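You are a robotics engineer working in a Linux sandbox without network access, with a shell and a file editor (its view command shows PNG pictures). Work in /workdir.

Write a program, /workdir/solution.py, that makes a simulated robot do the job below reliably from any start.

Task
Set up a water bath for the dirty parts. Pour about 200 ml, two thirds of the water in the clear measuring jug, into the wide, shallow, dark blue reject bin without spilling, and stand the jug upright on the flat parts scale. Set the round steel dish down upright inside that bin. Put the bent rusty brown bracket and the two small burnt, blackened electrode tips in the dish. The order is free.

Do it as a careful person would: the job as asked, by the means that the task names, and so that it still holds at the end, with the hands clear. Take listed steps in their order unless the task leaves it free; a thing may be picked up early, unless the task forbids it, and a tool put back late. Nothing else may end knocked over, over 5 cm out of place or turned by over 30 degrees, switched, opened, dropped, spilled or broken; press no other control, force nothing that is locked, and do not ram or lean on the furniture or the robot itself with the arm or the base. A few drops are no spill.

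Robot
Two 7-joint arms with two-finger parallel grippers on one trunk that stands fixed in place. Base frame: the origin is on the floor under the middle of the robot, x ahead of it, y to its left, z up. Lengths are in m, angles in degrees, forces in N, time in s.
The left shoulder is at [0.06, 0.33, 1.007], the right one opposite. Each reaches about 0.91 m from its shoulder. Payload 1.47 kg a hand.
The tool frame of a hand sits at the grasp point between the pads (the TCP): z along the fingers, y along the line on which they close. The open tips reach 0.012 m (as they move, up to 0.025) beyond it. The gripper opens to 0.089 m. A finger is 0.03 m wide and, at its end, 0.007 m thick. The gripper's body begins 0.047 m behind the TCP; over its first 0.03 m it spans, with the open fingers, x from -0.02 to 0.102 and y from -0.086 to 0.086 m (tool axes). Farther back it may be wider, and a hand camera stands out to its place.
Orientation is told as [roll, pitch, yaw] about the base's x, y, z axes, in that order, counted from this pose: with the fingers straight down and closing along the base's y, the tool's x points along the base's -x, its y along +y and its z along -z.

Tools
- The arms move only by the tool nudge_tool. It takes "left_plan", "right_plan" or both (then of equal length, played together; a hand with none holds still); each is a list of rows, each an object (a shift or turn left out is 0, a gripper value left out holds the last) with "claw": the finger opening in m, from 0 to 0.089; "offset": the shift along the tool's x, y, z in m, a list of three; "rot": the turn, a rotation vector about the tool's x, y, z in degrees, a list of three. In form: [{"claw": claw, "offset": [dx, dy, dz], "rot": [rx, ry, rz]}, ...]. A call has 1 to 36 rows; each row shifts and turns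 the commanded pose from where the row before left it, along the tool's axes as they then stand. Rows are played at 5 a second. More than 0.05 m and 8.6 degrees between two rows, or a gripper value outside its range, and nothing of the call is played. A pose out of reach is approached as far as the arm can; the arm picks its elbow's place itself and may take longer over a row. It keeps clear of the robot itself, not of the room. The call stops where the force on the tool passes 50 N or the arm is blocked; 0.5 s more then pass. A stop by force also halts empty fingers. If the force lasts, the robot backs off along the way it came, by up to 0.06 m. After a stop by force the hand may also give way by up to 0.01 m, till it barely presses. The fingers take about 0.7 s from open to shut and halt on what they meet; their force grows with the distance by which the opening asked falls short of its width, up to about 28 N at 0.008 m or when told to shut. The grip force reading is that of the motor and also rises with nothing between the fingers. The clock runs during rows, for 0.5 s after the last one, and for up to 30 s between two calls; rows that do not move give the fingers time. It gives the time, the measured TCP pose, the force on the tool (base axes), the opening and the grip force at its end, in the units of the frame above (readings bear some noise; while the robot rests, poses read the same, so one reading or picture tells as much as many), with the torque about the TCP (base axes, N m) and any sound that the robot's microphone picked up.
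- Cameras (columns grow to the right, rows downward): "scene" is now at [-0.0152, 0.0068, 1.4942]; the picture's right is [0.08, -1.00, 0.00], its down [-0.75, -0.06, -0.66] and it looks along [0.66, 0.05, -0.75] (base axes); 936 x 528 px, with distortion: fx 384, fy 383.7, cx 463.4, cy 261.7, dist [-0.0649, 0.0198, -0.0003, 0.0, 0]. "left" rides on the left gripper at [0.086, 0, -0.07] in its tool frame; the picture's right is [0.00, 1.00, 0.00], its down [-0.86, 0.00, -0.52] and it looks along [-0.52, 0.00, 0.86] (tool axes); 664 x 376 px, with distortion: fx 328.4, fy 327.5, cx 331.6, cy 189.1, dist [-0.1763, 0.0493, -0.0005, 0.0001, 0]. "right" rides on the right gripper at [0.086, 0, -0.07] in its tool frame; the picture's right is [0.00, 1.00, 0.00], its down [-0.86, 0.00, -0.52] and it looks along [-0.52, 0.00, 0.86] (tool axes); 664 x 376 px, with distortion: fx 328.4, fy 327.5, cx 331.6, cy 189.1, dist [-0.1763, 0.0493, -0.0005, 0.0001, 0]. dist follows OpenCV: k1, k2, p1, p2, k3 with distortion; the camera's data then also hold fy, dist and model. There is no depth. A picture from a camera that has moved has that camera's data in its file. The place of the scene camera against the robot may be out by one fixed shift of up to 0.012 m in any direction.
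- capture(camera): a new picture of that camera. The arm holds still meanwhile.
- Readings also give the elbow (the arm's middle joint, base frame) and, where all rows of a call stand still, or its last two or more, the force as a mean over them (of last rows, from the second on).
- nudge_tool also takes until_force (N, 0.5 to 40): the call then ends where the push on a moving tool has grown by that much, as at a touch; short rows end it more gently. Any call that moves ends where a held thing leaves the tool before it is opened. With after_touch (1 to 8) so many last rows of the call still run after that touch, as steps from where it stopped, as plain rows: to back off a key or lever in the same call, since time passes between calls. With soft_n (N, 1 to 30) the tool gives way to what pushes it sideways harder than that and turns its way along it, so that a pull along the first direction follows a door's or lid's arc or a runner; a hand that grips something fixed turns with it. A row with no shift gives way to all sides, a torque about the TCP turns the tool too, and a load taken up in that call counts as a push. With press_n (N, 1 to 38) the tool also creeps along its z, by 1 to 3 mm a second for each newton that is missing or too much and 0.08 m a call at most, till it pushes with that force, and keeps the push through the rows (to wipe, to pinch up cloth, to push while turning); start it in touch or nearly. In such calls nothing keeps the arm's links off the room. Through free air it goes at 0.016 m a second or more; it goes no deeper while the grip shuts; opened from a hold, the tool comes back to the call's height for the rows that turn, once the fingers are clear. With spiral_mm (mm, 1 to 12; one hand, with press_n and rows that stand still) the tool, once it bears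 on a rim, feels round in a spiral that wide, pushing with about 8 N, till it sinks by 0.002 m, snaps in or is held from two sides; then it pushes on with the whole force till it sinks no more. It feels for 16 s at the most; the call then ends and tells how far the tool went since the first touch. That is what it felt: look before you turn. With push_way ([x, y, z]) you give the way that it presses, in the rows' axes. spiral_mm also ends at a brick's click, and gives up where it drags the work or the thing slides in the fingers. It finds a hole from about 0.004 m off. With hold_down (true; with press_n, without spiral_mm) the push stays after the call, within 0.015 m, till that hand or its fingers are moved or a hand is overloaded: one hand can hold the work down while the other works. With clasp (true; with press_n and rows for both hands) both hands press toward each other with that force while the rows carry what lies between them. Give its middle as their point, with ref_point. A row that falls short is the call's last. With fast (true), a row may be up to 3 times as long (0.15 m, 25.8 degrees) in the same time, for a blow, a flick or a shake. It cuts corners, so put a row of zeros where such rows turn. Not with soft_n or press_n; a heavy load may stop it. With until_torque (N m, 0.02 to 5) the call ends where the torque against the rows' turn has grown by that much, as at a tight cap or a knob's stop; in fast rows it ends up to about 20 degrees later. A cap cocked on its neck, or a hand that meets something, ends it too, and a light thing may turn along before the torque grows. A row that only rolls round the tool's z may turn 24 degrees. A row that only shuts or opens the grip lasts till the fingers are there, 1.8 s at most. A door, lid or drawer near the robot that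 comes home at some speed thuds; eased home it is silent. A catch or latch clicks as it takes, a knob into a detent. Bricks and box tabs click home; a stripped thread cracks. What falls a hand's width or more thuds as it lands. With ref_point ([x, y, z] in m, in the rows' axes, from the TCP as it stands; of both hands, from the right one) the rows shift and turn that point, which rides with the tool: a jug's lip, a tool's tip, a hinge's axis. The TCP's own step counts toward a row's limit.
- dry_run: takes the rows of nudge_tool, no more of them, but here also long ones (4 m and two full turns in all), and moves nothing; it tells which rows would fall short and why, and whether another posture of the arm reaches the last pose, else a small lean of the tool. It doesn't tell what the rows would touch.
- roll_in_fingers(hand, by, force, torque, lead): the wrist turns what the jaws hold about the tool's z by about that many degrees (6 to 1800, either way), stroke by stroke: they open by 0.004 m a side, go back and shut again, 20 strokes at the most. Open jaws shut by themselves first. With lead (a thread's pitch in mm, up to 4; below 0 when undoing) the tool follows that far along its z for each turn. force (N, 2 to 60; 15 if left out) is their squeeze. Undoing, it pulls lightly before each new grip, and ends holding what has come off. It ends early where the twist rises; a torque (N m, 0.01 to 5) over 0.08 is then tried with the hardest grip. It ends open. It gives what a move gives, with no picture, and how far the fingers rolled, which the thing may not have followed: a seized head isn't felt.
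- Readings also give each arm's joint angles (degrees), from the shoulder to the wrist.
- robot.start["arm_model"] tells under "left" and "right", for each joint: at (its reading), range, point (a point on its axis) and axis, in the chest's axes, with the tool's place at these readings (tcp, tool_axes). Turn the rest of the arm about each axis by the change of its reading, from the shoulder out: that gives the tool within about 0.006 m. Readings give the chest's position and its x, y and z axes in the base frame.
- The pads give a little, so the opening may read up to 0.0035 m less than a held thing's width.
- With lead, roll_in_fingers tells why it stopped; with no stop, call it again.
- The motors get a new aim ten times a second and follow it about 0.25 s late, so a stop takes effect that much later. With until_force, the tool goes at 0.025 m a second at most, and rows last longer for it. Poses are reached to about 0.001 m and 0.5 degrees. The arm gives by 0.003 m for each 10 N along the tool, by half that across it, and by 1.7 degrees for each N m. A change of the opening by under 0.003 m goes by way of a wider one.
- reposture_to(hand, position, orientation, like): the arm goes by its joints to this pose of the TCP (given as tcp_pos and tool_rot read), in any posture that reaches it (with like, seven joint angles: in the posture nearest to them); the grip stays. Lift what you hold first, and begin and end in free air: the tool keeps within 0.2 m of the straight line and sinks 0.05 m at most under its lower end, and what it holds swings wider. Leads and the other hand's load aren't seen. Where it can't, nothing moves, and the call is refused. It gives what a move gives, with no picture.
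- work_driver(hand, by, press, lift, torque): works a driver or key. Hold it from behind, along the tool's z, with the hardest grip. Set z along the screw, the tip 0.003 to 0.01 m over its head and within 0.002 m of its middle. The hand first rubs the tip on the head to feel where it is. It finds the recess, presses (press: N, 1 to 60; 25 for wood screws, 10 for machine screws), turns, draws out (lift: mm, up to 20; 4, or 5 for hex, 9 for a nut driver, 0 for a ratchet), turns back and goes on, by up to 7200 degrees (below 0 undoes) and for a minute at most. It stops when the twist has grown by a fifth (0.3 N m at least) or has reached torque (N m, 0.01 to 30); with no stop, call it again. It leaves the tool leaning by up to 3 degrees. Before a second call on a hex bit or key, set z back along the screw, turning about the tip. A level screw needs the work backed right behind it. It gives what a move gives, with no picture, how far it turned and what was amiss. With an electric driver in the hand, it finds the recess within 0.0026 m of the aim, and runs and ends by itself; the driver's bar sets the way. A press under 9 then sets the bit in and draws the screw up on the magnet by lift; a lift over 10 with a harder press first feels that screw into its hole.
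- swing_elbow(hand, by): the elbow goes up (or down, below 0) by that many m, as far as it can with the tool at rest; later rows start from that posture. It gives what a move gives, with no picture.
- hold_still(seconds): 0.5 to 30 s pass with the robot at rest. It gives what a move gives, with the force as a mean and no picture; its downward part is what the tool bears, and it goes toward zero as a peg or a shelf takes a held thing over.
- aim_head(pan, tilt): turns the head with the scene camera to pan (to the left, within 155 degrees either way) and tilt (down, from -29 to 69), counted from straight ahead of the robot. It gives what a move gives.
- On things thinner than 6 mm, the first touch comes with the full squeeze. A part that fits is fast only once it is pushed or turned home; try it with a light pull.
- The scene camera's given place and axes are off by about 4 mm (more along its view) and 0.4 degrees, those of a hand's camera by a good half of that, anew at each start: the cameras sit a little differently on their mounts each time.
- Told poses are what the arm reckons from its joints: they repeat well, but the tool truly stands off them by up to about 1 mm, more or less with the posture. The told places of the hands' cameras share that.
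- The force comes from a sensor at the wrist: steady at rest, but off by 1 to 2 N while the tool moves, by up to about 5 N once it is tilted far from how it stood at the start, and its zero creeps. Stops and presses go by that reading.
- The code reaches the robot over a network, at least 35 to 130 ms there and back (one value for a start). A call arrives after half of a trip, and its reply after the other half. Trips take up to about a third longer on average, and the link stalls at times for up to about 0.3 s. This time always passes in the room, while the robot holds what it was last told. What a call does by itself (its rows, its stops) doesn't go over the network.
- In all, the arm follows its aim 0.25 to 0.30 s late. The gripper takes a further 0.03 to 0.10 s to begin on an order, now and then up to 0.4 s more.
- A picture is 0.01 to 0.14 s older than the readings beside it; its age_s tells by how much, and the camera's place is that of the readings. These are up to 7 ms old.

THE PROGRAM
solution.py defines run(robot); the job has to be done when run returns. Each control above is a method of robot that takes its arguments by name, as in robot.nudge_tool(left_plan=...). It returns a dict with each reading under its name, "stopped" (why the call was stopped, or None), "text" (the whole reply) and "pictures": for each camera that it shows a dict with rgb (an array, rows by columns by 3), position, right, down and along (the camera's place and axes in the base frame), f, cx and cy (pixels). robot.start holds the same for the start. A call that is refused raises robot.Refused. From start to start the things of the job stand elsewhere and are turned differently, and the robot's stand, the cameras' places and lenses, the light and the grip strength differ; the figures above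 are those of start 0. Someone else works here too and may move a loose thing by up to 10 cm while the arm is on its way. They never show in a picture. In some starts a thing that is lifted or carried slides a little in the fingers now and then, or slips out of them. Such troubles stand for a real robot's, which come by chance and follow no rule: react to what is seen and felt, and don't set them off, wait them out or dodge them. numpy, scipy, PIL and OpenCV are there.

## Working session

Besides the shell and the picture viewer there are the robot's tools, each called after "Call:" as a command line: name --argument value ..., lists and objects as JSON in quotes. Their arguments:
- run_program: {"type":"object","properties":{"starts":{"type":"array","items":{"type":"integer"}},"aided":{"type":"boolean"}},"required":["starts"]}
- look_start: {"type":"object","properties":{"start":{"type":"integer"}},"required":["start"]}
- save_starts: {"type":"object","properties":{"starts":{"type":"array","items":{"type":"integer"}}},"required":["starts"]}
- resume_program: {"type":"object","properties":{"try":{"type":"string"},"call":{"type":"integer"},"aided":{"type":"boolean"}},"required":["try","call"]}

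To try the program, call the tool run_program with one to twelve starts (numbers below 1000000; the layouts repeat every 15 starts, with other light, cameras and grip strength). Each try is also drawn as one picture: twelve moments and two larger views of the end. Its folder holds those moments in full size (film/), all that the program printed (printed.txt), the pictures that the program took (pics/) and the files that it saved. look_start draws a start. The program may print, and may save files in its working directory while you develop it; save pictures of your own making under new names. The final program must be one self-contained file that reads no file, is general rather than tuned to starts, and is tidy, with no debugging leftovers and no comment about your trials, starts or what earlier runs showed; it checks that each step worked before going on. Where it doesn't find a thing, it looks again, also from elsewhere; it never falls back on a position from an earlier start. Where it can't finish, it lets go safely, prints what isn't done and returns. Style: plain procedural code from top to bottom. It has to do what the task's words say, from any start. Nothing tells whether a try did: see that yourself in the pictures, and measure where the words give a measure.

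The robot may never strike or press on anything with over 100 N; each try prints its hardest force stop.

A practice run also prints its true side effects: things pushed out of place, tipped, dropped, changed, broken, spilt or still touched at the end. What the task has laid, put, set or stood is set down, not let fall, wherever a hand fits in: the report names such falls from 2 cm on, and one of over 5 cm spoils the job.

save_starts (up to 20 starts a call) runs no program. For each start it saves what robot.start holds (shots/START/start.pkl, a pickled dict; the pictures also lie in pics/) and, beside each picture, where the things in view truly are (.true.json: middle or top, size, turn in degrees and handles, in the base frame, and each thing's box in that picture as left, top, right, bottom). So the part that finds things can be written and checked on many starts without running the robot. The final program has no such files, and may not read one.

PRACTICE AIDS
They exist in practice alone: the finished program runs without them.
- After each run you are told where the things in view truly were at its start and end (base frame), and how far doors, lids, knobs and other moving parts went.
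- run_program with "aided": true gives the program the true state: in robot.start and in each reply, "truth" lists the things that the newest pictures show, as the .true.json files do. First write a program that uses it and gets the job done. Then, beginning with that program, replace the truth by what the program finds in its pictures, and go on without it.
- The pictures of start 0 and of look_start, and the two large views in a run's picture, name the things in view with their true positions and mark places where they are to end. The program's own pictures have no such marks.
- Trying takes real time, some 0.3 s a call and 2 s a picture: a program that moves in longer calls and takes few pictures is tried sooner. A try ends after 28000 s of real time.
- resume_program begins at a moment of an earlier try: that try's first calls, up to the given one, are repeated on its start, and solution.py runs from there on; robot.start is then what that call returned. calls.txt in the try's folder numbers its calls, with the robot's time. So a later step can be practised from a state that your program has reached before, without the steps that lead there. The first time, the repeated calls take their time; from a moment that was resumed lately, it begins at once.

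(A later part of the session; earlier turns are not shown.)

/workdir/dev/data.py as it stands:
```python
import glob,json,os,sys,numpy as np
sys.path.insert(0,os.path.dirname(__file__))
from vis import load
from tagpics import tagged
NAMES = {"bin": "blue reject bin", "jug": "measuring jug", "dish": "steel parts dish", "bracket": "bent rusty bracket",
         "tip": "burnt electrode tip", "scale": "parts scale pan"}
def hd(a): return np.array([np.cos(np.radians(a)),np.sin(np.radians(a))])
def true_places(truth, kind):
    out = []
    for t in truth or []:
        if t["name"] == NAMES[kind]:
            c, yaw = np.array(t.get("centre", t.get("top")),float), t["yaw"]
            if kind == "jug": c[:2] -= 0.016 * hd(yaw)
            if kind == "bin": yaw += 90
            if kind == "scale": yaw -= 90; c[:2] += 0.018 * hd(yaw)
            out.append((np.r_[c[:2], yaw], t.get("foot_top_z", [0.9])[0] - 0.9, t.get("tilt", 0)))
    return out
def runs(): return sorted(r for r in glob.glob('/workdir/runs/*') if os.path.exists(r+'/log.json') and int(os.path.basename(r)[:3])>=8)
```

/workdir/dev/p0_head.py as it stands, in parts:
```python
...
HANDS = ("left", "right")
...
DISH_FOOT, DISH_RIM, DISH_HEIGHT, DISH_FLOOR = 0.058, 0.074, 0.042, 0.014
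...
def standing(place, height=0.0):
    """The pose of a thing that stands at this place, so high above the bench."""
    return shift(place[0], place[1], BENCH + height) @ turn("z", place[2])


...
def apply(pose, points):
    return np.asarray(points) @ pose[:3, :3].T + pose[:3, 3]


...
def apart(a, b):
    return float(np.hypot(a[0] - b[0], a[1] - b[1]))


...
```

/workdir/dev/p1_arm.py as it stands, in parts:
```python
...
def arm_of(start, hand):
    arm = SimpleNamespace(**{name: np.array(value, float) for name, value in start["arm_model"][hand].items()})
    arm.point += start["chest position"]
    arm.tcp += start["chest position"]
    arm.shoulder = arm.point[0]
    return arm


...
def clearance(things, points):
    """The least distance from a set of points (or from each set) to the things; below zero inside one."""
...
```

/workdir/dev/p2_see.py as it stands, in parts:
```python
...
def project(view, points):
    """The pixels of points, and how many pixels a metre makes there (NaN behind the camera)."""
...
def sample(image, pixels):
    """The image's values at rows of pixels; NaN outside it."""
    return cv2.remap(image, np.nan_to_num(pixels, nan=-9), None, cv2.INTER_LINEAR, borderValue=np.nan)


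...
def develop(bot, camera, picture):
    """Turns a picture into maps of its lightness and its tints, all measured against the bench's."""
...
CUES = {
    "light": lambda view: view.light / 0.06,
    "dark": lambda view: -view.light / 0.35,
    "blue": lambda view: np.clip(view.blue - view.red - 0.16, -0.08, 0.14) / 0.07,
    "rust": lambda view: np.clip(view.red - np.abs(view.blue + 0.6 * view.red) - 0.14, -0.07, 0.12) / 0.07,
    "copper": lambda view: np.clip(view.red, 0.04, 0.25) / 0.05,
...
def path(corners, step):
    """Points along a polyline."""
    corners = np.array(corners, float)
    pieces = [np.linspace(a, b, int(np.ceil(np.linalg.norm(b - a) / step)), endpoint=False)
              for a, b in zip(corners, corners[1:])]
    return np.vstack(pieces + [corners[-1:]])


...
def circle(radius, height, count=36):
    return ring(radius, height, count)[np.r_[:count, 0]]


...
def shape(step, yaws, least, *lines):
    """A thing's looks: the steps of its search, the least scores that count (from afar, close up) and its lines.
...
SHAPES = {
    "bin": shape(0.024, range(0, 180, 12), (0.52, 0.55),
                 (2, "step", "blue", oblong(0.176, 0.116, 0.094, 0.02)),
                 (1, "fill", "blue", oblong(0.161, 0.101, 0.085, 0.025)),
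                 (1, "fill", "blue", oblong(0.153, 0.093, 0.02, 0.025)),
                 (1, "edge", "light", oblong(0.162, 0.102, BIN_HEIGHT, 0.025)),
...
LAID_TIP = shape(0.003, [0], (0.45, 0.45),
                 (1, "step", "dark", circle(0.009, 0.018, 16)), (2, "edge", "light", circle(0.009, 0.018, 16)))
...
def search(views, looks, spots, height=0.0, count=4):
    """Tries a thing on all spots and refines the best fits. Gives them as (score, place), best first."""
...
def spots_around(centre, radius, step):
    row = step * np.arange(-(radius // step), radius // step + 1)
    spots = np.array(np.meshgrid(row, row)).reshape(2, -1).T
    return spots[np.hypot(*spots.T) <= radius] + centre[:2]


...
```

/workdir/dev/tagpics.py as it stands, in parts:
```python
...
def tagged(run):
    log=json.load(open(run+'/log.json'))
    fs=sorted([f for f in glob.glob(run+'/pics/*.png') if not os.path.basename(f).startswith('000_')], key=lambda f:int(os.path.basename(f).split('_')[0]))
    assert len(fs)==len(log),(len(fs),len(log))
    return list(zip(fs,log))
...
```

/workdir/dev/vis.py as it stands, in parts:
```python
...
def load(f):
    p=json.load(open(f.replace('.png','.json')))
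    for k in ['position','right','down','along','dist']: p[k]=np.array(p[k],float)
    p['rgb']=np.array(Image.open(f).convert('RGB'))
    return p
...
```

View /workdir/m.png

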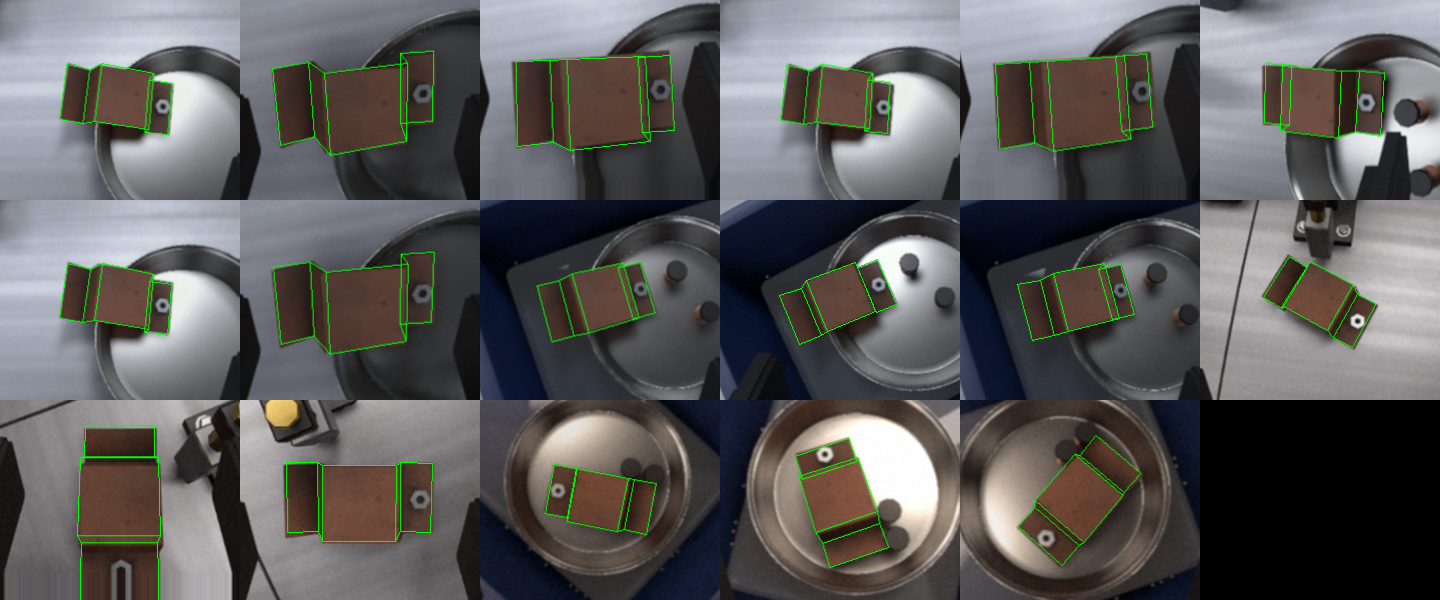

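```bash
cd /workdir/dev; cat > t19.py <<'E'
from lib import *
from t17 import getviews
out=[]
for run in runs():
    if int(os.path.basename(run)[:3])<13: continue
    T=tagged(run); n=int(run.split('start')[-1])%15
    st=pickle.load(open(f'/workdir/shots/{n}/start.pkl','rb'))
    bot=SimpleNamespace(now=None,load=None,things={},views=[],casts=defaultdict(list),arms={h:arm_of(st,h) for h in HANDS})
    for k,(f,l) in enumerate(T):
        if l['camera']=='scene' or not l['truth'] or l['load']: continue
        bot.now=l['now']; p=load(f); v=develop(bot,l['camera'],p)
        d=true_places(l['truth'],'dish')
        if not d or not ('close_in' in l['tag'] or 'part_is_laid' in l['tag']): continue
        px=project(v,apply(standing(d[0][0]),[0,0,0.03]))[0]
        if np.hypot(*(px-v.centre))>40: continue
        tips=[t for t in true_places(l['truth'],'tip') if apart(t[0],d[0][0])<0.06]
        dp=search([v],SHAPES['dish'],spots_around(d[0][0],0.02,0.008),d[0][1],2)[0][1]
        fits=search([v],LAID_TIP,spots_around(dp,0.056,0.003),d[0][1]+DISH_FLOOR,8)
        fits=[f for f in fits if apart(f[1],dp)<0.06]
        good=[max([s for s,q in fits if apart(q,t[0])<0.009],default=0) for t in tips]
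        bad=max([(s,apart(q,dp),min([apart(q,t[0]) for t in tips],default=1)) for s,q in fits if all(apart(q,t[0])>0.015 for t in tips)],default=(0,0,0))
        out.append((os.path.basename(run),k,good,bad,[t[2] for t in tips]))
g=np.array([x for o in out for x in o[2]]); b=np.array([o[3][0] for o in out])
print(len(out),np.percentile(g,[0,1,2,5,10,50]),np.percentile(b,[50,90,95,99,100]))
for o in out:
    if min(o[2],default=1)<0.5 or o[3][0]>0.42: print(o[0],o[1],np.round(o[2],2),np.round(o[3],3),o[4])
E
time python t19.py
```

```text
419 [0.    0.447 0.512 0.703 0.738 0.821] [0.524 0.591 0.607 0.632 0.654]
013_start22 16 [] [0.508 0.048 1.   ] []
013_start22 17 [] [0.525 0.05  1.   ] []
013_start22 21 [0.87] [0.506 0.048 0.086] [0]
013_start22 22 [0.85] [0.515 0.048 0.086] [0]
013_start22 26 [0.84 0.87] [0.507 0.05  0.062] [0, 0]
013_start22 28 [0.84 0.87] [0.527 0.048 0.061] [0, 0]
013_start22 32 [0.76 0.81] [0.498 0.037 0.03 ] [0, 0]
013_start22 34 [0.8  0.81] [0.449 0.035 0.029] [0, 0]
013_start22 35 [0.79 0.8 ] [0.499 0.032 0.029] [0, 0]
013_start22 36 [0.8  0.74] [0.459 0.035 0.029] [0, 0]
013_start22 37 [0.77 0.78] [0.48  0.037 0.028] [0, 0]
013_start27 26 [] [0.563 0.045 1.   ] []
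013_start27 27 [] [0.532 0.041 1.   ] []
013_start27 31 [0.83] [0.537 0.042 0.074] [0]
013_start27 32 [0.82] [0.519 0.041 0.073] [0]
013_start27 36 [0.84 0.82] [0.495 0.045 0.057] [0, 0]
013_start27 38 [0.83 0.83] [0.544 0.042 0.056] [0, 0]
013_start27 43 [0.73 0.79] [0.605 0.038 0.054] [0, 0]
013_start27 45 [0.76 0.78] [0.606 0.037 0.054] [0, 0]
013_start27 46 [0.75 0.78] [0.61  0.037 0.054] [0, 0]
013_start27 47 [0.76 0.76] [0.589 0.037 0.054] [0, 0]
013_start27 48 [0.75 0.8 ] [0.608 0.037 0.054] [0, 0]
013_start30 16 [] [0.548 0.026 1.   ] []
013_start30 17 [] [0.573 0.035 1.   ] []
013_start30 21 [0.8] [0.555 0.026 0.06 ] [0]
013_start30 22 [0.82] [0.542 0.026 0.06 ] [0]
013_start30 26 [0.83 0.8 ] [0.581 0.037 0.064] [0, 0]
013_start30 28 [0.83 0.81] [0.536 0.038 0.064] [0, 0]
013_start30 32 [0.84 0.84] [0.509 0.036 0.043] [0, 0]
013_start30 34 [0.84 0.85] [0.516 0.037 0.042] [0, 0]
013_start30 35 [0.81 0.85] [0.518 0.036 0.043] [0, 0]
013_start30 36 [0.82 0.85] [0.525 0.047 0.067] [0, 0]
013_start30 37 [0.83 0.85] [0.545 0.046 0.068] [0, 0]
013_start32 16 [] [0.476 0.039 1.   ] []
013_start32 17 [] [0.504 0.03  1.   ] []
013_start32 20 [] [0.483 0.03  1.   ] []
013_start32 25 [0.74] [0.486 0.03  0.058] [0]
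013_start32 26 [0.77] [0.5   0.03  0.058] [0]
013_start32 30 [0.8  0.76] [0.48  0.03  0.041] [0, 0]
013_start32 32 [0.78 0.78] [0.505 0.032 0.041] [0, 0]
013_start32 36 [0.83 0.85] [0.579 0.04  0.053] [0, 0]
013_start32 38 [0.82 0.85] [0.556 0.041 0.054] [0, 0]
013_start32 39 [0.82 0.85] [0.547 0.037 0.054] [0, 0]
013_start32 40 [0.83 0.84] [0.552 0.039 0.053] [0, 0]
013_start32 41 [0.8  0.86] [0.562 0.037 0.054] [0, 0]
013_start33 17 [] [0.534 0.043 1.   ] []
013_start33 18 [] [0.539 0.044 1.   ] []
013_start33 22 [0.78] [0.537 0.043 0.061] [0]
013_start33 23 [0.75] [0.552 0.044 0.06 ] [0]
013_start33 26 [0.6  0.79] [0.53  0.044 0.06 ] [88, 0]
013_start33 28 [0.59 0.78] [0.633 0.031 0.015] [88, 0]
013_start33 33 [0.77 0.78] [0.62  0.045 0.064] [88, 0]
013_start33 35 [0.78 0.77] [0.591 0.043 0.062] [88, 0]
013_start33 36 [0.77 0.82] [0.613 0.044 0.064] [88, 0]
013_start33 37 [0.79 0.79] [0.582 0.044 0.064] [88, 0]
013_start33 38 [0.77 0.78] [0.584 0.043 0.062] [88, 0]
013_start34 26 [] [0.574 0.034 1.   ] []
013_start34 27 [] [0.562 0.033 1.   ] []
013_start34 31 [0.91] [0.546 0.034 0.072] [0]
013_start34 32 [0.91] [0.55  0.034 0.072] [0]
013_start34 34 [0.9] [0.573 0.034 0.072] [0]
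013_start34 38 [0.96 0.91] [0.569 0.034 0.044] [0, 0]
013_start34 40 [0.96 0.91] [0.566 0.034 0.044] [0, 0]
013_start34 44 [0.81 0.81] [0.543 0.044 0.066] [0, 0]
013_start34 46 [0.83 0.8 ] [0.487 0.033 0.032] [0, 0]
013_start34 47 [0.78 0.81] [0.52  0.029 0.033] [0, 0]
013_start34 48 [0.81 0.8 ] [0.508 0.026 0.032] [0, 0]
013_start34 49 [0.82 0.82] [0.489 0.033 0.033] [0, 0]
013_start35 17 [] [0.525 0.04  1.   ] []
013_start35 18 [] [0.497 0.041 1.   ] []
013_start35 22 [0.81] [0.497 0.041 0.067] [0]
013_start35 23 [0.82] [0.523 0.042 0.066] [0]
013_start35 28 [0.79 0.81] [0.488 0.042 0.035] [0, 0]
013_start35 30 [0.78 0.82] [0.51  0.041 0.033] [0, 0]
013_start35 34 [0.7  0.71] [0.553 0.038 0.035] [0, 0]
013_start35 36 [0.72 0.71] [0.571 0.036 0.034] [0, 0]
013_start35 37 [0.71 0.77] [0.564 0.036 0.033] [0, 0]
013_start35 38 [0.72 0.72] [0.543 0.038 0.035] [0, 0]
013_start35 39 [0.72 0.69] [0.552 0.034 0.034] [0, 0]
013_start36 17 [] [0.603 0.041 1.   ] []
013_start36 18 [] [0.614 0.039 1.   ] []
013_start36 22 [] [0.589 0.041 1.   ] []
013_start36 26 [] [0.614 0.041 1.   ] []
013_start36 31 [0.78] [0.589 0.041 0.054] [88]
013_start36 32 [0.79] [0.582 0.041 0.054] [88]
013_start36 37 [0.79 0.75] [0.605 0.042 0.053] [0, 88]
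013_start36 39 [0.78 0.79] [0.59  0.041 0.053] [0, 88]
013_start36 43 [0.81 0.72] [0.654 0.04  0.054] [0, 88]
013_start36 45 [0.82 0.72] [0.639 0.041 0.054] [0, 88]
013_start36 46 [0.81 0.66] [0.617 0.04  0.054] [0, 88]
013_start36 47 [0.82 0.69] [0.636 0.04  0.054] [0, 88]
013_start36 48 [0.81 0.72] [0.603 0.039 0.054] [0, 88]
014_start28 17 [] [0.521 0.037 1.   ] []
014_start28 18 [] [0.529 0.037 1.   ] []
014_start28 22 [0.92] [0.544 0.035 0.041] [0]
014_start28 23 [0.93] [0.523 0.037 0.041] [0]
014_start28 27 [0.96 0.94] [0.532 0.037 0.041] [0, 0]
014_start28 29 [0.96 0.92] [0.542 0.036 0.041] [0, 0]
014_start28 33 [0.91 0.89] [0.504 0.037 0.043] [0, 0]
014_start28 35 [0.92 0.9 ] [0.5   0.038 0.043] [0, 0]
014_start28 36 [0.92 0.89] [0.487 0.037 0.044] [0, 0]
014_start28 37 [0.92 0.9 ] [0.505 0.037 0.044] [0, 0]
014_start28 38 [0.92 0.89] [0.507 0.037 0.044] [0, 0]
014_start37 30 [] [0.508 0.048 1.   ] []
014_start37 31 [] [0.503 0.035 1.   ] []
014_start37 35 [0.82] [0.489 0.047 0.08 ] [0]
014_start37 36 [0.84] [0.522 0.046 0.079] [0]
014_start37 40 [0.84 0.85] [0.524 0.047 0.065] [0, 0]
014_start37 42 [0.85 0.83] [0.527 0.032 0.033] [0, 0]
014_start37 47 [0.77 0.76] [0.489 0.035 0.037] [0, 0]
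014_start37 49 [0.74 0.76] [0.488 0.035 0.037] [0, 0]
014_start37 50 [0.75 0.77] [0.498 0.035 0.031] [0, 0]
014_start37 51 [0.73 0.75] [0.488 0.034 0.036] [0, 0]
014_start37 52 [0.72 0.8 ] [0.505 0.035 0.037] [0, 0]
014_start38 17 [] [0.506 0.041 1.   ] []
014_start38 18 [] [0.476 0.039 1.   ] []
014_start38 23 [0.94] [0.457 0.038 0.055] [0]
014_start38 24 [0.95] [0.501 0.036 0.054] [0]
014_start38 27 [0.95] [0.476 0.037 0.054] [0]
014_start38 32 [0.95 0.94] [0.486 0.04  0.054] [0, 0]
014_start38 34 [0.94 0.94] [0.501 0.039 0.054] [0, 0]
014_start38 38 [0.77 0.73] [0.545 0.051 0.057] [0, 0]
014_start38 40 [0.79 0.73] [0.587 0.052 0.056] [0, 0]
014_start38 41 [0.83 0.8 ] [0.565 0.049 0.052] [0, 0]
014_start38 42 [0.82 0.73] [0.578 0.052 0.056] [0, 0]
014_start38 43 [0.78 0.72] [0.561 0.052 0.056] [0, 0]
014_start40 15 [] [0.471 0.036 1.   ] []
014_start40 16 [] [0.513 0.039 1.   ] []
014_start40 21 [0.78] [0.456 0.048 0.064] [0]
014_start40 22 [0.81] [0.478 0.035 0.064] [0]
014_start40 27 [0.8  0.81] [0.48  0.035 0.037] [0, 0]
014_start40 29 [0.88 0.96] [0.475 0.031 0.035] [0, 0]
014_start40 33 [0.82 0.86] [0.586 0.033 0.034] [0, 0]
014_start40 35 [0.81 0.86] [0.548 0.033 0.034] [0, 0]
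014_start40 36 [0.82 0.86] [0.562 0.032 0.033] [0, 0]
014_start40 37 [0.8  0.88] [0.561 0.031 0.033] [0, 0]
014_start40 38 [0.83 0.87] [0.526 0.03  0.033] [0, 0]
014_start41 16 [] [0.568 0.035 1.   ] []
014_start41 17 [] [0.548 0.035 1.   ] []
014_start41 22 [0.89] [0.525 0.035 0.067] [0]
014_start41 23 [0.9] [0.547 0.035 0.067] [0]
014_start41 27 [0.89 0.79] [0.534 0.035 0.039] [0, 0]
014_start41 29 [0.88 0.81] [0.508 0.035 0.039] [0, 0]
014_start41 34 [0.79 0.84] [0.628 0.033 0.036] [0, 0]
014_start41 36 [0.76 0.84] [0.58  0.047 0.016] [0, 0]
014_start41 37 [0.8  0.84] [0.592 0.032 0.037] [0, 0]
014_start41 38 [0.81 0.84] [0.584 0.032 0.036] [0, 0]
014_start41 39 [0.8  0.84] [0.615 0.032 0.037] [0, 0]
014_start42 16 [] [0.539 0.041 1.   ] []
014_start42 17 [] [0.56  0.041 1.   ] []
014_start42 22 [0.85] [0.533 0.041 0.073] [0]
014_start42 23 [0.86] [0.53  0.041 0.059] [0]
014_start42 27 [0.81 0.85] [0.528 0.042 0.057] [0, 0]
014_start42 29 [0.84 0.83] [0.521 0.041 0.058] [0, 0]
014_start42 33 [0.78 0.76] [0.58  0.038 0.056] [0, 0]
014_start42 35 [0.79 0.78] [0.605 0.039 0.057] [0, 0]
014_start42 36 [0.78 0.77] [0.612 0.038 0.056] [0, 0]
014_start42 37 [0.78 0.79] [0.611 0.039 0.056] [0, 0]
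014_start42 38 [0.8  0.79] [0.593 0.039 0.056] [0, 0]
014_start49 20 [] [0.592 0.042 1.   ] []
014_start49 21 [] [0.57  0.041 1.   ] []
014_start49 25 [0.83] [0.609 0.044 0.065] [0]
014_start49 26 [0.83] [0.578 0.028 0.04 ] [0]
014_start49 30 [0.8  0.84] [0.577 0.042 0.066] [0, 0]
014_start49 32 [0.79 0.83] [0.575 0.042 0.065] [0, 0]
014_start49 36 [0.78 0.83] [0.501 0.046 0.065] [0, 0]
014_start49 38 [0.78 0.85] [0.524 0.046 0.066] [0, 0]
014_start49 39 [0.8  0.85] [0.513 0.047 0.065] [0, 0]
014_start49 40 [0.78 0.82] [0.522 0.048 0.066] [0, 0]
014_start49 41 [0.81 0.84] [0.507 0.046 0.066] [0, 0]
020_start39 47 [] [0.528 0.033 1.   ] []
020_start39 48 [] [0.507 0.035 1.   ] []
020_start39 52 [0.85] [0.51  0.041 0.071] [0]
020_start39 53 [0.87] [0.529 0.05  0.08 ] [0]
020_start39 57 [0.86 0.91] [0.547 0.032 0.045] [0, 0]
020_start39 59 [0.86 0.91] [0.544 0.049 0.061] [0, 0]
020_start39 63 [0.73 0.79] [0.571 0.047 0.061] [0, 0]
020_start39 65 [0.71 0.81] [0.591 0.044 0.061] [0, 0]
020_start39 66 [0.72 0.8 ] [0.561 0.044 0.061] [0, 0]
020_start39 67 [0.72 0.79] [0.633 0.044 0.061] [0, 0]
020_start39 68 [0.79 0.79] [0.584 0.044 0.061] [0, 0]
020_start46 20 [] [0.459 0.024 1.   ] []
020_start46 21 [] [0.492 0.023 1.   ] []
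020_start46 25 [0.9] [0.509 0.038 0.037] [0]
020_start46 26 [0.91] [0.5   0.024 0.049] [0]
020_start46 30 [0.83 0.91] [0.5   0.038 0.035] [0, 0]
020_start46 32 [0.83 0.92] [0.495 0.038 0.035] [0, 0]
020_start46 37 [0.73 0.91] [0.45  0.046 0.057] [0, 0]
020_start46 40 [0.73 0.86] [0.447 0.049 0.058] [0, 0]
020_start46 41 [0.7  0.86] [0.447 0.045 0.057] [0, 0]
020_start46 42 [0.79 0.85] [0.458 0.028 0.027] [0, 0]
020_start52 24 [] [0.576 0.035 1.   ] []
020_start52 25 [] [0.579 0.039 1.   ] []
020_start52 29 [0.87] [0.601 0.035 0.039] [0]
020_start52 30 [0.87] [0.581 0.035 0.039] [0]
020_start52 34 [0.88 0.88] [0.601 0.039 0.04 ] [0, 0]
020_start52 36 [0.89 0.89] [0.588 0.038 0.039] [0, 0]
020_start52 41 [0.8  0.78] [0.468 0.041 0.067] [0, 0]
020_start52 43 [0.92 0.9 ] [0.478 0.03  0.035] [0, 0]
020_start52 44 [0.79 0.78] [0.473 0.042 0.067] [0, 0]
020_start52 45 [0.82 0.75] [0.495 0.046 0.062] [0, 0]
020_start52 46 [0.93 0.9 ] [0.501 0.03  0.035] [0, 0]
020_start55 18 [] [0.463 0.023 1.   ] []
020_start55 19 [] [0.484 0.033 1.   ] []
020_start55 24 [0.91] [0.467 0.038 0.082] [0]
020_start55 25 [0.92] [0.465 0.042 0.054] [0]
020_start55 29 [0.86 0.91] [0.468 0.041 0.054] [0, 0]
020_start55 31 [0.92 0.79] [0.519 0.025 0.043] [0, 0]
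020_start55 35 [0.92 0.88] [0.538 0.044 0.072] [0, 0]
020_start55 37 [0.9 0.9] [0.5   0.043 0.072] [0, 0]
020_start55 38 [0.91 0.9 ] [0.509 0.044 0.072] [0, 0]
020_start55 39 [0.92 0.89] [0.499 0.037 0.045] [0, 0]
020_start55 40 [0.94 0.9 ] [0.504 0.037 0.046] [0, 0]
020_start59 21 [] [0.5   0.039 1.   ] []
020_start59 22 [] [0.535 0.042 1.   ] []
020_start59 26 [0.87] [0.564 0.044 0.075] [0]
020_start59 27 [0.86] [0.535 0.045 0.074] [0]
020_start59 31 [0.87 0.86] [0.504 0.043 0.059] [0, 0]
020_start59 33 [0.88 0.86] [0.51  0.039 0.038] [0, 0]
020_start59 37 [0.81 0.85] [0.537 0.036 0.029] [0, 0]
020_start59 39 [0.81 0.84] [0.515 0.031 0.05 ] [0, 0]
020_start59 40 [0.82 0.84] [0.509 0.022 0.028] [0, 0]
020_start59 41 [0.81 0.84] [0.515 0.03  0.051] [0, 0]
020_start59 42 [0.83 0.85] [0.519 0.022 0.028] [0, 0]
020_start79 20 [] [0.55  0.028 1.   ] []
020_start79 21 [] [0.533 0.03  1.   ] []
020_start79 25 [0.91] [0.567 0.028 0.029] [0]
020_start79 26 [0.91] [0.575 0.028 0.029] [0]
020_start79 30 [0.96 0.9 ] [0.565 0.029 0.029] [0, 0]
020_start79 32 [0.96 0.91] [0.557 0.029 0.028] [0, 0]
020_start79 36 [0.82 0.84] [0.505 0.031 0.032] [0, 0]
020_start79 38 [0.79 0.82] [0.507 0.044 0.056] [0, 0]
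020_start79 39 [0.79 0.82] [0.523 0.044 0.057] [0, 0]
020_start79 40 [0.78 0.81] [0.529 0.041 0.056] [0, 0]
020_start79 41 [0.78 0.81] [0.509 0.041 0.056] [0, 0]
021_start58 18 [] [0.528 0.038 1.   ] []
021_start58 19 [] [0.53  0.041 1.   ] []
021_start58 23 [0.81] [0.525 0.041 0.061] [0]
021_start58 24 [0.82] [0.531 0.045 0.08 ] [0]
021_start58 28 [0.82] [0.528 0.039 0.06 ] [0]
021_start58 34 [0.83 0.84] [0.529 0.048 0.071] [0, 0]
021_start58 36 [0.82 0.85] [0.534 0.051 0.072] [0, 0]
021_start58 40 [0.77 0.77] [0.562 0.031 0.041] [0, 0]
021_start58 42 [0.76 0.75] [0.555 0.03  0.042] [0, 0]
021_start58 43 [0.77 0.74] [0.544 0.033 0.042] [0, 0]
021_start58 44 [0.76 0.74] [0.55  0.033 0.042] [0, 0]
021_start58 45 [0.77 0.77] [0.522 0.028 0.041] [0, 0]
021_start60 22 [] [0.567 0.023 1.   ] []
021_start60 23 [] [0.579 0.023 1.   ] []
021_start60 27 [0.91] [0.631 0.021 0.025] [0]
021_start60 28 [0.91] [0.62  0.024 0.024] [0]
021_start60 32 [0.88 0.85] [0.58  0.022 0.025] [0, 0]
021_start60 34 [0.87 0.87] [0.615 0.022 0.025] [0, 0]
021_start60 39 [0.68 0.48] [0.528 0.038 0.02 ] [0, 0]
021_start60 42 [0.45 0.69] [0.561 0.037 0.052] [0, 0]
021_start60 44 [0.47 0.65] [0.556 0.038 0.052] [0, 0]
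021_start60 45 [0.45 0.63] [0.558 0.037 0.052] [0, 0]
021_start60 46 [0.49 0.64] [0.567 0.037 0.052] [0, 0]
021_start60 47 [0.45 0.63] [0.557 0.038 0.052] [0, 0]
021_start61 18 [] [0.437 0.036 1.   ] []
021_start61 19 [] [0.456 0.038 1.   ] []
021_start61 23 [0.88] [0.458 0.034 0.054] [0]
021_start61 24 [0.9] [0.459 0.035 0.058] [0]
021_start61 28 [0.95 0.89] [0.462 0.035 0.059] [0, 0]
021_start61 30 [0.94 0.88] [0.443 0.038 0.06 ] [0, 0]
021_start61 33 [0.9  0.83] [0.509 0.028 0.025] [0, 0]
021_start62 19 [] [0.555 0.029 1.   ] []
021_start62 20 [] [0.53  0.041 1.   ] []
021_start62 25 [0.55] [0.496 0.039 0.039] [77]
021_start62 26 [0] [0.513 0.039 0.04 ] [77]
021_start62 30 [0.78 0.  ] [0.532 0.039 0.04 ] [0, 77]
021_start62 32 [0.75 0.52] [0.49  0.037 0.04 ] [0, 77]
021_start62 36 [0.83 0.58] [0.563 0.038 0.042] [0, 77]
021_start62 38 [0.79 0.  ] [0.526 0.039 0.042] [0, 77]
021_start62 39 [0.76 0.57] [0.537 0.038 0.043] [0, 77]
021_start62 40 [0.8 0. ] [0.561 0.039 0.043] [0, 77]
021_start62 41 [0.76 0.  ] [0.541 0.04  0.043] [0, 77]
021_start63 18 [] [0.584 0.045 1.   ] []
021_start63 19 [] [0.592 0.045 1.   ] []
021_start63 23 [0.75] [0.598 0.045 0.066] [0]
021_start63 24 [0.76] [0.591 0.046 0.067] [0]
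021_start63 29 [0.79 0.75] [0.601 0.045 0.066] [0, 0]
021_start63 31 [0.82 0.78] [0.607 0.046 0.067] [0, 0]
021_start63 34 [0.9  0.83] [0.535 0.039 0.04 ] [0, 0]
021_start63 36 [0.89 0.84] [0.557 0.037 0.04 ] [0, 0]
021_start63 37 [0.9  0.84] [0.553 0.039 0.04 ] [0, 0]
021_start63 38 [0.9  0.86] [0.568 0.038 0.04 ] [0, 0]
021_start63 39 [0.9  0.85] [0.569 0.037 0.04 ] [0, 0]
021_start65 35 [] [0.497 0.04  1.   ] []
021_start65 36 [] [0.521 0.049 1.   ] []
021_start65 41 [0.82] [0.488 0.031 0.06 ] [0]
021_start65 42 [0.82] [0.495 0.051 0.059] [0]
021_start65 46 [0.84 0.82] [0.526 0.051 0.059] [0, 0]
021_start65 48 [0.86 0.82] [0.49  0.043 0.056] [0, 0]
021_start65 51 [0.83 0.88] [0.58  0.036 0.057] [0, 0]
021_start65 53 [0.84 0.86] [0.569 0.035 0.056] [0, 0]
021_start65 54 [0.78 0.84] [0.51  0.036 0.05 ] [0, 0]
021_start65 55 [0.8  0.85] [0.497 0.029 0.022] [0, 0]
021_start65 56 [0.8  0.84] [0.494 0.036 0.05 ] [0, 0]
021_start66 18 [] [0.574 0.028 1.   ] []
021_start66 19 [] [0.612 0.03  1.   ] []
021_start66 23 [0.81] [0.551 0.031 0.033] [0]
021_start66 24 [0.78] [0.545 0.031 0.033] [0]
021_start66 29 [0.87 0.81] [0.599 0.031 0.033] [0, 0]
021_start66 31 [0.87 0.79] [0.55  0.032 0.035] [0, 0]
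021_start66 34 [0.79 0.77] [0.562 0.051 0.063] [0, 0]
021_start66 36 [0.79 0.75] [0.491 0.038 0.033] [0, 0]
021_start66 37 [0.78 0.78] [0.514 0.036 0.033] [0, 0]
021_start66 38 [0.78 0.72] [0.544 0.049 0.063] [0, 0]
021_start66 39 [0.78 0.78] [0.546 0.051 0.063] [0, 0]
021_start67 21 [] [0.526 0.039 1.   ] []
021_start67 22 [] [0.51  0.036 1.   ] []
021_start67 25 [] [0.516 0.037 1.   ] []
021_start67 31 [0.89] [0.506 0.038 0.061] [0]
021_start67 32 [0.9] [0.556 0.036 0.061] [0]
021_start67 37 [0.88 0.84] [0.503 0.037 0.034] [0, 0]
021_start67 39 [0.92 0.86] [0.499 0.038 0.032] [0, 0]
021_start67 43 [0.79 0.72] [0.473 0.044 0.056] [0, 0]
021_start67 45 [0.79 0.77] [0.462 0.038 0.038] [0, 0]
021_start67 46 [0.79 0.78] [0.492 0.034 0.037] [0, 0]
021_start67 47 [0.78 0.78] [0.469 0.036 0.037] [0, 0]
021_start67 48 [0.76 0.79] [0.468 0.037 0.037] [0, 0]
021_start68 19 [] [0.517 0.041 1.   ] []
021_start68 20 [] [0.473 0.038 1.   ] []
021_start68 24 [0.95] [0.491 0.04  0.057] [0]
021_start68 25 [0.94] [0.504 0.042 0.057] [0]
021_start68 29 [0.95 0.94] [0.486 0.04  0.056] [0, 0]
021_start68 31 [0.94 0.94] [0.487 0.04  0.056] [0, 0]
021_start68 34 [0.74 0.82] [0.551 0.049 0.065] [0, 0]
021_start68 36 [0.77 0.79] [0.587 0.048 0.066] [0, 0]
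021_start68 37 [0.77 0.79] [0.542 0.049 0.065] [0, 0]
021_start68 38 [0.8 0.8] [0.508 0.049 0.065] [0, 0]
021_start68 39 [0.78 0.81] [0.56  0.049 0.065] [0, 0]
021_start71 18 [] [0.6   0.032 1.   ] []
021_start71 19 [] [0.574 0.031 1.   ] []
021_start71 23 [0.84] [0.592 0.032 0.036] [0]
021_start71 24 [0.93] [0.526 0.045 0.063] [0]
021_start71 30 [0.84 0.87] [0.57  0.032 0.036] [0, 0]
021_start71 32 [0.84 0.91] [0.585 0.032 0.037] [0, 0]
021_start71 35 [0.82 0.8 ] [0.587 0.028 0.029] [0, 0]
021_start71 37 [0.79 0.8 ] [0.567 0.028 0.028] [0, 0]
021_start71 38 [0.8  0.79] [0.557 0.028 0.029] [0, 0]
021_start71 39 [0.79 0.81] [0.601 0.029 0.029] [0, 0]
021_start71 40 [0.84 0.81] [0.567 0.029 0.029] [0, 0]
021_start72 18 [] [0.527 0.033 1.   ] []
021_start72 19 [] [0.583 0.031 1.   ] []
021_start72 24 [0.92] [0.519 0.033 0.023] [0]
021_start72 25 [0.92] [0.528 0.033 0.025] [0]
021_start72 30 [0.97 0.93] [0.553 0.035 0.025] [0, 0]
021_start72 32 [0.96 0.93] [0.539 0.029 0.037] [0, 0]
021_start72 35 [0.86 0.92] [0.5   0.035 0.026] [0, 0]
021_start72 37 [0.86 0.93] [0.514 0.036 0.027] [0, 0]
021_start72 38 [0.84 0.91] [0.562 0.037 0.027] [0, 0]
021_start72 39 [0.85 0.92] [0.546 0.036 0.038] [0, 0]
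021_start72 40 [0.86 0.92] [0.475 0.034 0.026] [0, 0]
real	1m8.426s
user	1m5.464s
sys	0m1.118s
```

```bash
cd /workdir/dev; cat > t19.py <<'E'
from lib import *
out=[]
for run in runs():
    if int(os.path.basename(run)[:3])<13: continue
    T=tagged(run); n=int(run.split('start')[-1])%15
    st=pickle.load(open(f'/workdir/shots/{n}/start.pkl','rb'))
    bot=SimpleNamespace(now=None,load=None,things={},views=[],casts=defaultdict(list),arms={h:arm_of(st,h) for h in HANDS})
    last=None
    for k,(f,l) in enumerate(T):
        if l['camera']=='scene' or not l['truth'] or l['load']: continue
        bot.now=l['now']; p=load(f); v=develop(bot,l['camera'],p)
        d=true_places(l['truth'],'dish')
        if not d or not ('close_in' in l['tag'] or 'part_is_laid' in l['tag']): continue
        px=project(v,apply(standing(d[0][0]),[0,0,0.03]))[0]
        if np.hypot(*(px-v.centre))>40: continue
        tips=[t for t in true_places(l['truth'],'tip') if apart(t[0],d[0][0])<0.06]
        key=(len(tips),d[0][1]>0.002,np.round(v.position,2).tolist())
        if key==last: continue
        last=key
        dp=search([v],SHAPES['dish'],spots_around(d[0][0],0.02,0.008),d[0][1],2)[0][1]
        x0,y0=(px-130).astype(int); x0=max(x0,0); y0=max(y0,0); c=np.s_[y0:y0+260,x0:x0+260]
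        for a in('light','red','blue','hidden','bench'): setattr(v,a,getattr(v,a)[c].copy())
        v.rgb=p['rgb'][c].copy(); v.centre=v.centre-np.float32([x0,y0])
        out.append(dict(run=os.path.basename(run),k=k,v=v,dp=dp,h=d[0][1],tips=tips,br=true_places(l['truth'],'bracket')))
pickle.dump(out,open('/tmp/indish.pkl','wb')); print(len(out))
E
python t19.py; cat > t20.py <<'E'
from lib import *
D=pickle.load(open('/tmp/indish.pkl','rb'))
G=[];B=[]
for o in D:
    v,dp,h,tips=o['v'],o['dp'],o['h']+DISH_FLOOR,o['tips']
    for s,q in search([v],LAID_TIP,spots_around(dp,0.056,0.003),h,8):
        if apart(q,dp)>0.06 or s<0.4: continue
        px=project(v,apply(standing(q,h),np.insert(spots_around(np.zeros(2),0.006,0.002),2,0.018,1))[None])[0]
        f=(s,np.nanmean(sample(v.light,px)),np.nanmean(sample(v.red,px)),np.nanmean(sample(v.blue,px)))
        dm=min([apart(q,t[0]) for t in tips],default=1)
        if dm<0.005: G.append(f)
        elif dm>0.016: B.append(f)
G,B=np.array(G),np.array(B)
print(len(G),len(B)); print(np.percentile(G,[0,1,5,50,95,99,100],axis=0)); print(np.percentile(B,[0,1,5,25,50,95,100],axis=0))
print(B[B[:,2]<0.15][np.argsort(-B[B[:,2]<0.15][:,0])][:10])
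E
python t20.py
```

```text
267
343 887
[[ 0.447 -1.176  0.012 -0.306]
 [ 0.476 -1.094  0.017 -0.212]
 [ 0.581 -1.021  0.019 -0.043]
 [ 0.828 -0.665  0.028 -0.023]
 [ 0.941 -0.155  0.043 -0.012]
 [ 0.957 -0.067  0.242 -0.009]
 [ 0.968 -0.008  0.352 -0.007]]
[[ 0.4   -1.655  0.041 -0.244]
 [ 0.401 -1.531  0.072 -0.236]
 [ 0.409 -1.437  0.198 -0.217]
 [ 0.441 -1.195  0.252 -0.179]
 [ 0.472 -0.971  0.279 -0.164]
 [ 0.576 -0.56   0.358 -0.113]
 [ 0.654 -0.093  0.408 -0.042]]
[[ 0.459 -0.381  0.062 -0.048]
 [ 0.454 -0.224  0.082 -0.063]
 [ 0.454 -0.47   0.081 -0.067]
 [ 0.451 -0.427  0.084 -0.054]
 [ 0.445 -0.219  0.067 -0.049]
 [ 0.441 -0.215  0.059 -0.045]
 [ 0.439 -0.623  0.073 -0.072]
 [ 0.43  -0.45   0.098 -0.07 ]
 [ 0.422 -0.869  0.044 -0.054]
 [ 0.415 -0.332  0.079 -0.056]]
```

```bash
cd /workdir/dev; cat > t20.py <<'E'
from lib import *
D=pickle.load(open('/tmp/indish.pkl','rb'))
CUES['grey']=lambda view: np.minimum(0,0.08-view.red)/0.06
for name,looks in dict(a=shape(0.003,[0],(0,0),*LAID_TIP.lines,(1.5,'fill','grey',circle(0.004,0.018,6))),
   b=shape(0.003,[0],(0,0),(2, "step", "dark", circle(0.009, 0.018, 16)), (2, "edge", "light", circle(0.009, 0.018, 16)),(2,'fill','grey',circle(0.005,0.018,8)))).items():
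    G=[];B=[];W=[]
    for o in D:
        v,dp,h,tips=o['v'],o['dp'],o['h']+DISH_FLOOR,o['tips']
        fits=[f for f in search([v],looks,spots_around(dp,0.056,0.003),h,8) if apart(f[1],dp)<0.06]
        g=[max([s for s,q in fits if apart(q,t[0])<0.012],default=0) for t in tips]; G+=g
        B.append(max([s for s,q in fits if all(apart(q,t[0])>0.016 for t in tips)],default=0))
        if min(g,default=1)<0.5: W.append((o['run'][4:],o['k'],np.round(g,2).tolist(),round(B[-1],2),[t[2] for t in tips]))
    print(name,np.percentile(G,[0,1,2,5,10,50]),np.percentile(B,[50,90,95,99,100])); print(W)
E
python t20.py | cut -c1-1200
```

```text
a [0.    0.    0.    0.3   0.475 0.552] [0.201 0.232 0.24  0.26  0.278]
[('start27', 43, [0.49, 0.52], np.float64(0.21), [0, 0]), ('start32', 25, [0.49], np.float64(0.11), [0]), ('start33', 26, [0.0, 0.53], np.float64(0.23), [88, 0]), ('start33', 33, [0.26, 0.52], np.float64(0.22), [88, 0]), ('start33', 35, [0.23, 0.51], np.float64(0.2), [88, 0]), ('start35', 34, [0.47, 0.47], np.float64(0.2), [0, 0]), ('start35', 36, [0.48, 0.47], np.float64(0.26), [0, 0]), ('start35', 37, [0.48, 0.52], np.float64(0.22), [0, 0]), ('start35', 39, [0.48, 0.46], np.float64(0.22), [0, 0]), ('start36', 31, [0.19], np.float64(0.22), [88]), ('start36', 37, [0.53, 0.17], np.float64(0.19), [0, 88]), ('start36', 39, [0.52, 0.21], np.float64(0.2), [0, 88]), ('start36', 43, [0.54, 0.0], np.float64(0.28), [0, 88]), ('start36', 45, [0.55, 0.0], np.float64(0.25), [0, 88]), ('start36', 48, [0.54, 0.19], np.float64(0.25), [0, 88]), ('start37', 47, [0.51, 0.5], np.float64(0.17), [0, 0]), ('start37', 49, [0.49, 0.49], np.float64(0.19), [0, 0]), ('start38', 38, [0.5, 0.49], np.float64(0.17), [0, 0]), ('start38', 42, [0.54, 0.49], np.float64(0.22), [0, 0]), ('start38', 43, [0.52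, 0.48], np.float64(0.21), [0, 0]), ('start39', 63, [0.47, 0.52], np.float64(0.22), [0, 0]), ('start39', 65, [0.
b [0.    0.183 0.216 0.293 0.487 0.562] [0.142 0.184 0.213 0.262 0.329]
[('start33', 26, [0.14, 0.54], np.float64(0.22), [88, 0]), ('start33', 33, [0.31, 0.51], np.float64(0.13), [88, 0]), ('start33', 35, [0.29, 0.51], np.float64(0.13), [88, 0]), ('start35', 34, [0.49, 0.48], np.float64(0.14), [0, 0]), ('start35', 36, [0.5, 0.47], np.float64(0.16), [0, 0]), ('start35', 37, [0.49, 0.5], np.float64(0.15), [0, 0]), ('start35', 39, [0.5, 0.46], np.float64(0.14), [0, 0]), ('start36', 31, [0.21], np.float64(0.19), [88]), ('start36', 37, [0.55, 0.22], np.float64(0.14), [0, 88]), ('start36', 39, [0.53, 0.23], np.float64(0.13), [0, 88]), ('start36', 43, [0.54, 0.22], np.float64(0.26), [0, 88]), ('start36', 45, [0.55, 0.21], np.float64(0.24), [0, 88]), ('start36', 48, [0.55, 0.23], np.float64(0.23), [0, 88]), ('start37', 49, [0.51, 0.5], np.float64(0.16), [0, 0]), ('start38', 38, [0.52, 0.49], np.float64(0.14), [0, 0]), ('start38', 42, [0.54, 0.49], np.float64(0.13), [0, 0]), ('start38', 43, [0.53, 0.48], np.float64(0.13), [0, 0]), ('start39', 63, [0.47, 0.53], np.float64(0.12), [0, 0]), ('start39', 65, [0.49, 0.54], np.float64(0.12), [0, 0]), ('start39', 66, [0.48, 0.53], np.float64(0.13), [0, 0]), ('start46', 41, [0.5, 0.58], np.float64(0.2), [0, 0]), ('start6
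```

```bash
cd /workdir/dev; cat > t20.py <<'E'
from lib import *
D=pickle.load(open('/tmp/indish.pkl','rb'))
R=[]
for o in D:
    v,dp,h,tips=o['v'],o['dp'],o['h']+DISH_FLOOR,o['tips']
    s,bp=search([v],SHAPES['bracket'],spots_around(dp,DISH_RIM,0.01),h,4)[0]
    br=[SimpleNamespace(kind='bracket',place=bp,height=h)] if s>0.38 else []
    fits=[(s,q,clearance(br,apply(standing(q,h),[[0,0,0]]))) for s,q in search([v],LAID_TIP,spots_around(dp,0.056,0.003),h,12) if apart(q,dp)<0.06]
    R.append((o,fits,s,apart(bp,dp)))
inb=[(s,d) for o,f,s,d in R if o['br'] and apart(o['br'][0][0],o['dp'])<0.06]
print('bracket',np.percentile(inb,[0,1,5,50,100],axis=0).T)
for lim,pen in((0.0,0.25),(0.003,0.25),(0.005,0.25),(0.003,0.18)):
    G=[];B=[];W=[]
    for o,fits,_,_ in R:
        tips=o['tips']; F=[(s-pen*(c<lim),q) for s,q,c in fits]
        g=[max([s for s,q in F if apart(q,t[0])<0.012],default=0) for t in tips]; G+=g
        B.append(max([s for s,q in F if all(apart(q,t[0])>0.016 for t in tips)],default=0))
        if min(g,default=1)<0.5: W.append(f"{o['run'][9:]}/{o['k']}:{min(g):.2f}")
    print(lim,pen,np.percentile(G,[0,1,2,5,10,50]),np.percentile(B,[50,90,95,99,100])); print('  ',*W)
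E
python t20.py | cut -c1-600
```

```text
bracket [[0.614 0.617 0.657 0.784 0.826]
 [0.007 0.008 0.01  0.015 0.025]]
0.0 0.25 [0.448 0.464 0.512 0.669 0.725 0.829] [0.283 0.381 0.421 0.451 0.468]
   60/39:0.48 60/42:0.45 60/44:0.47 60/45:0.45 60/46:0.49 60/47:0.45 62/30:0.46
0.003 0.25 [0.448 0.464 0.512 0.669 0.725 0.829] [0.282 0.377 0.413 0.445 0.468]
   60/39:0.48 60/42:0.45 60/44:0.47 60/45:0.45 60/46:0.49 60/47:0.45 62/30:0.46
0.005 0.25 [0.448 0.464 0.512 0.669 0.725 0.829] [0.279 0.353 0.377 0.426 0.468]
   60/39:0.48 60/42:0.45 60/44:0.47 60/45:0.45 60/46:0.49 60/47:0.45 62/30:0.46
0.003 0.18 [0.448 0.464 0.512 0.669 0.725 0.829] [0.345 0.421 0.433 0.457 0.474]
   60/39:0.48 60/42:0.45 60/44:0.47 60/45:0.45 60/46:0.49 60/47:0.45 62/30:0.46
```

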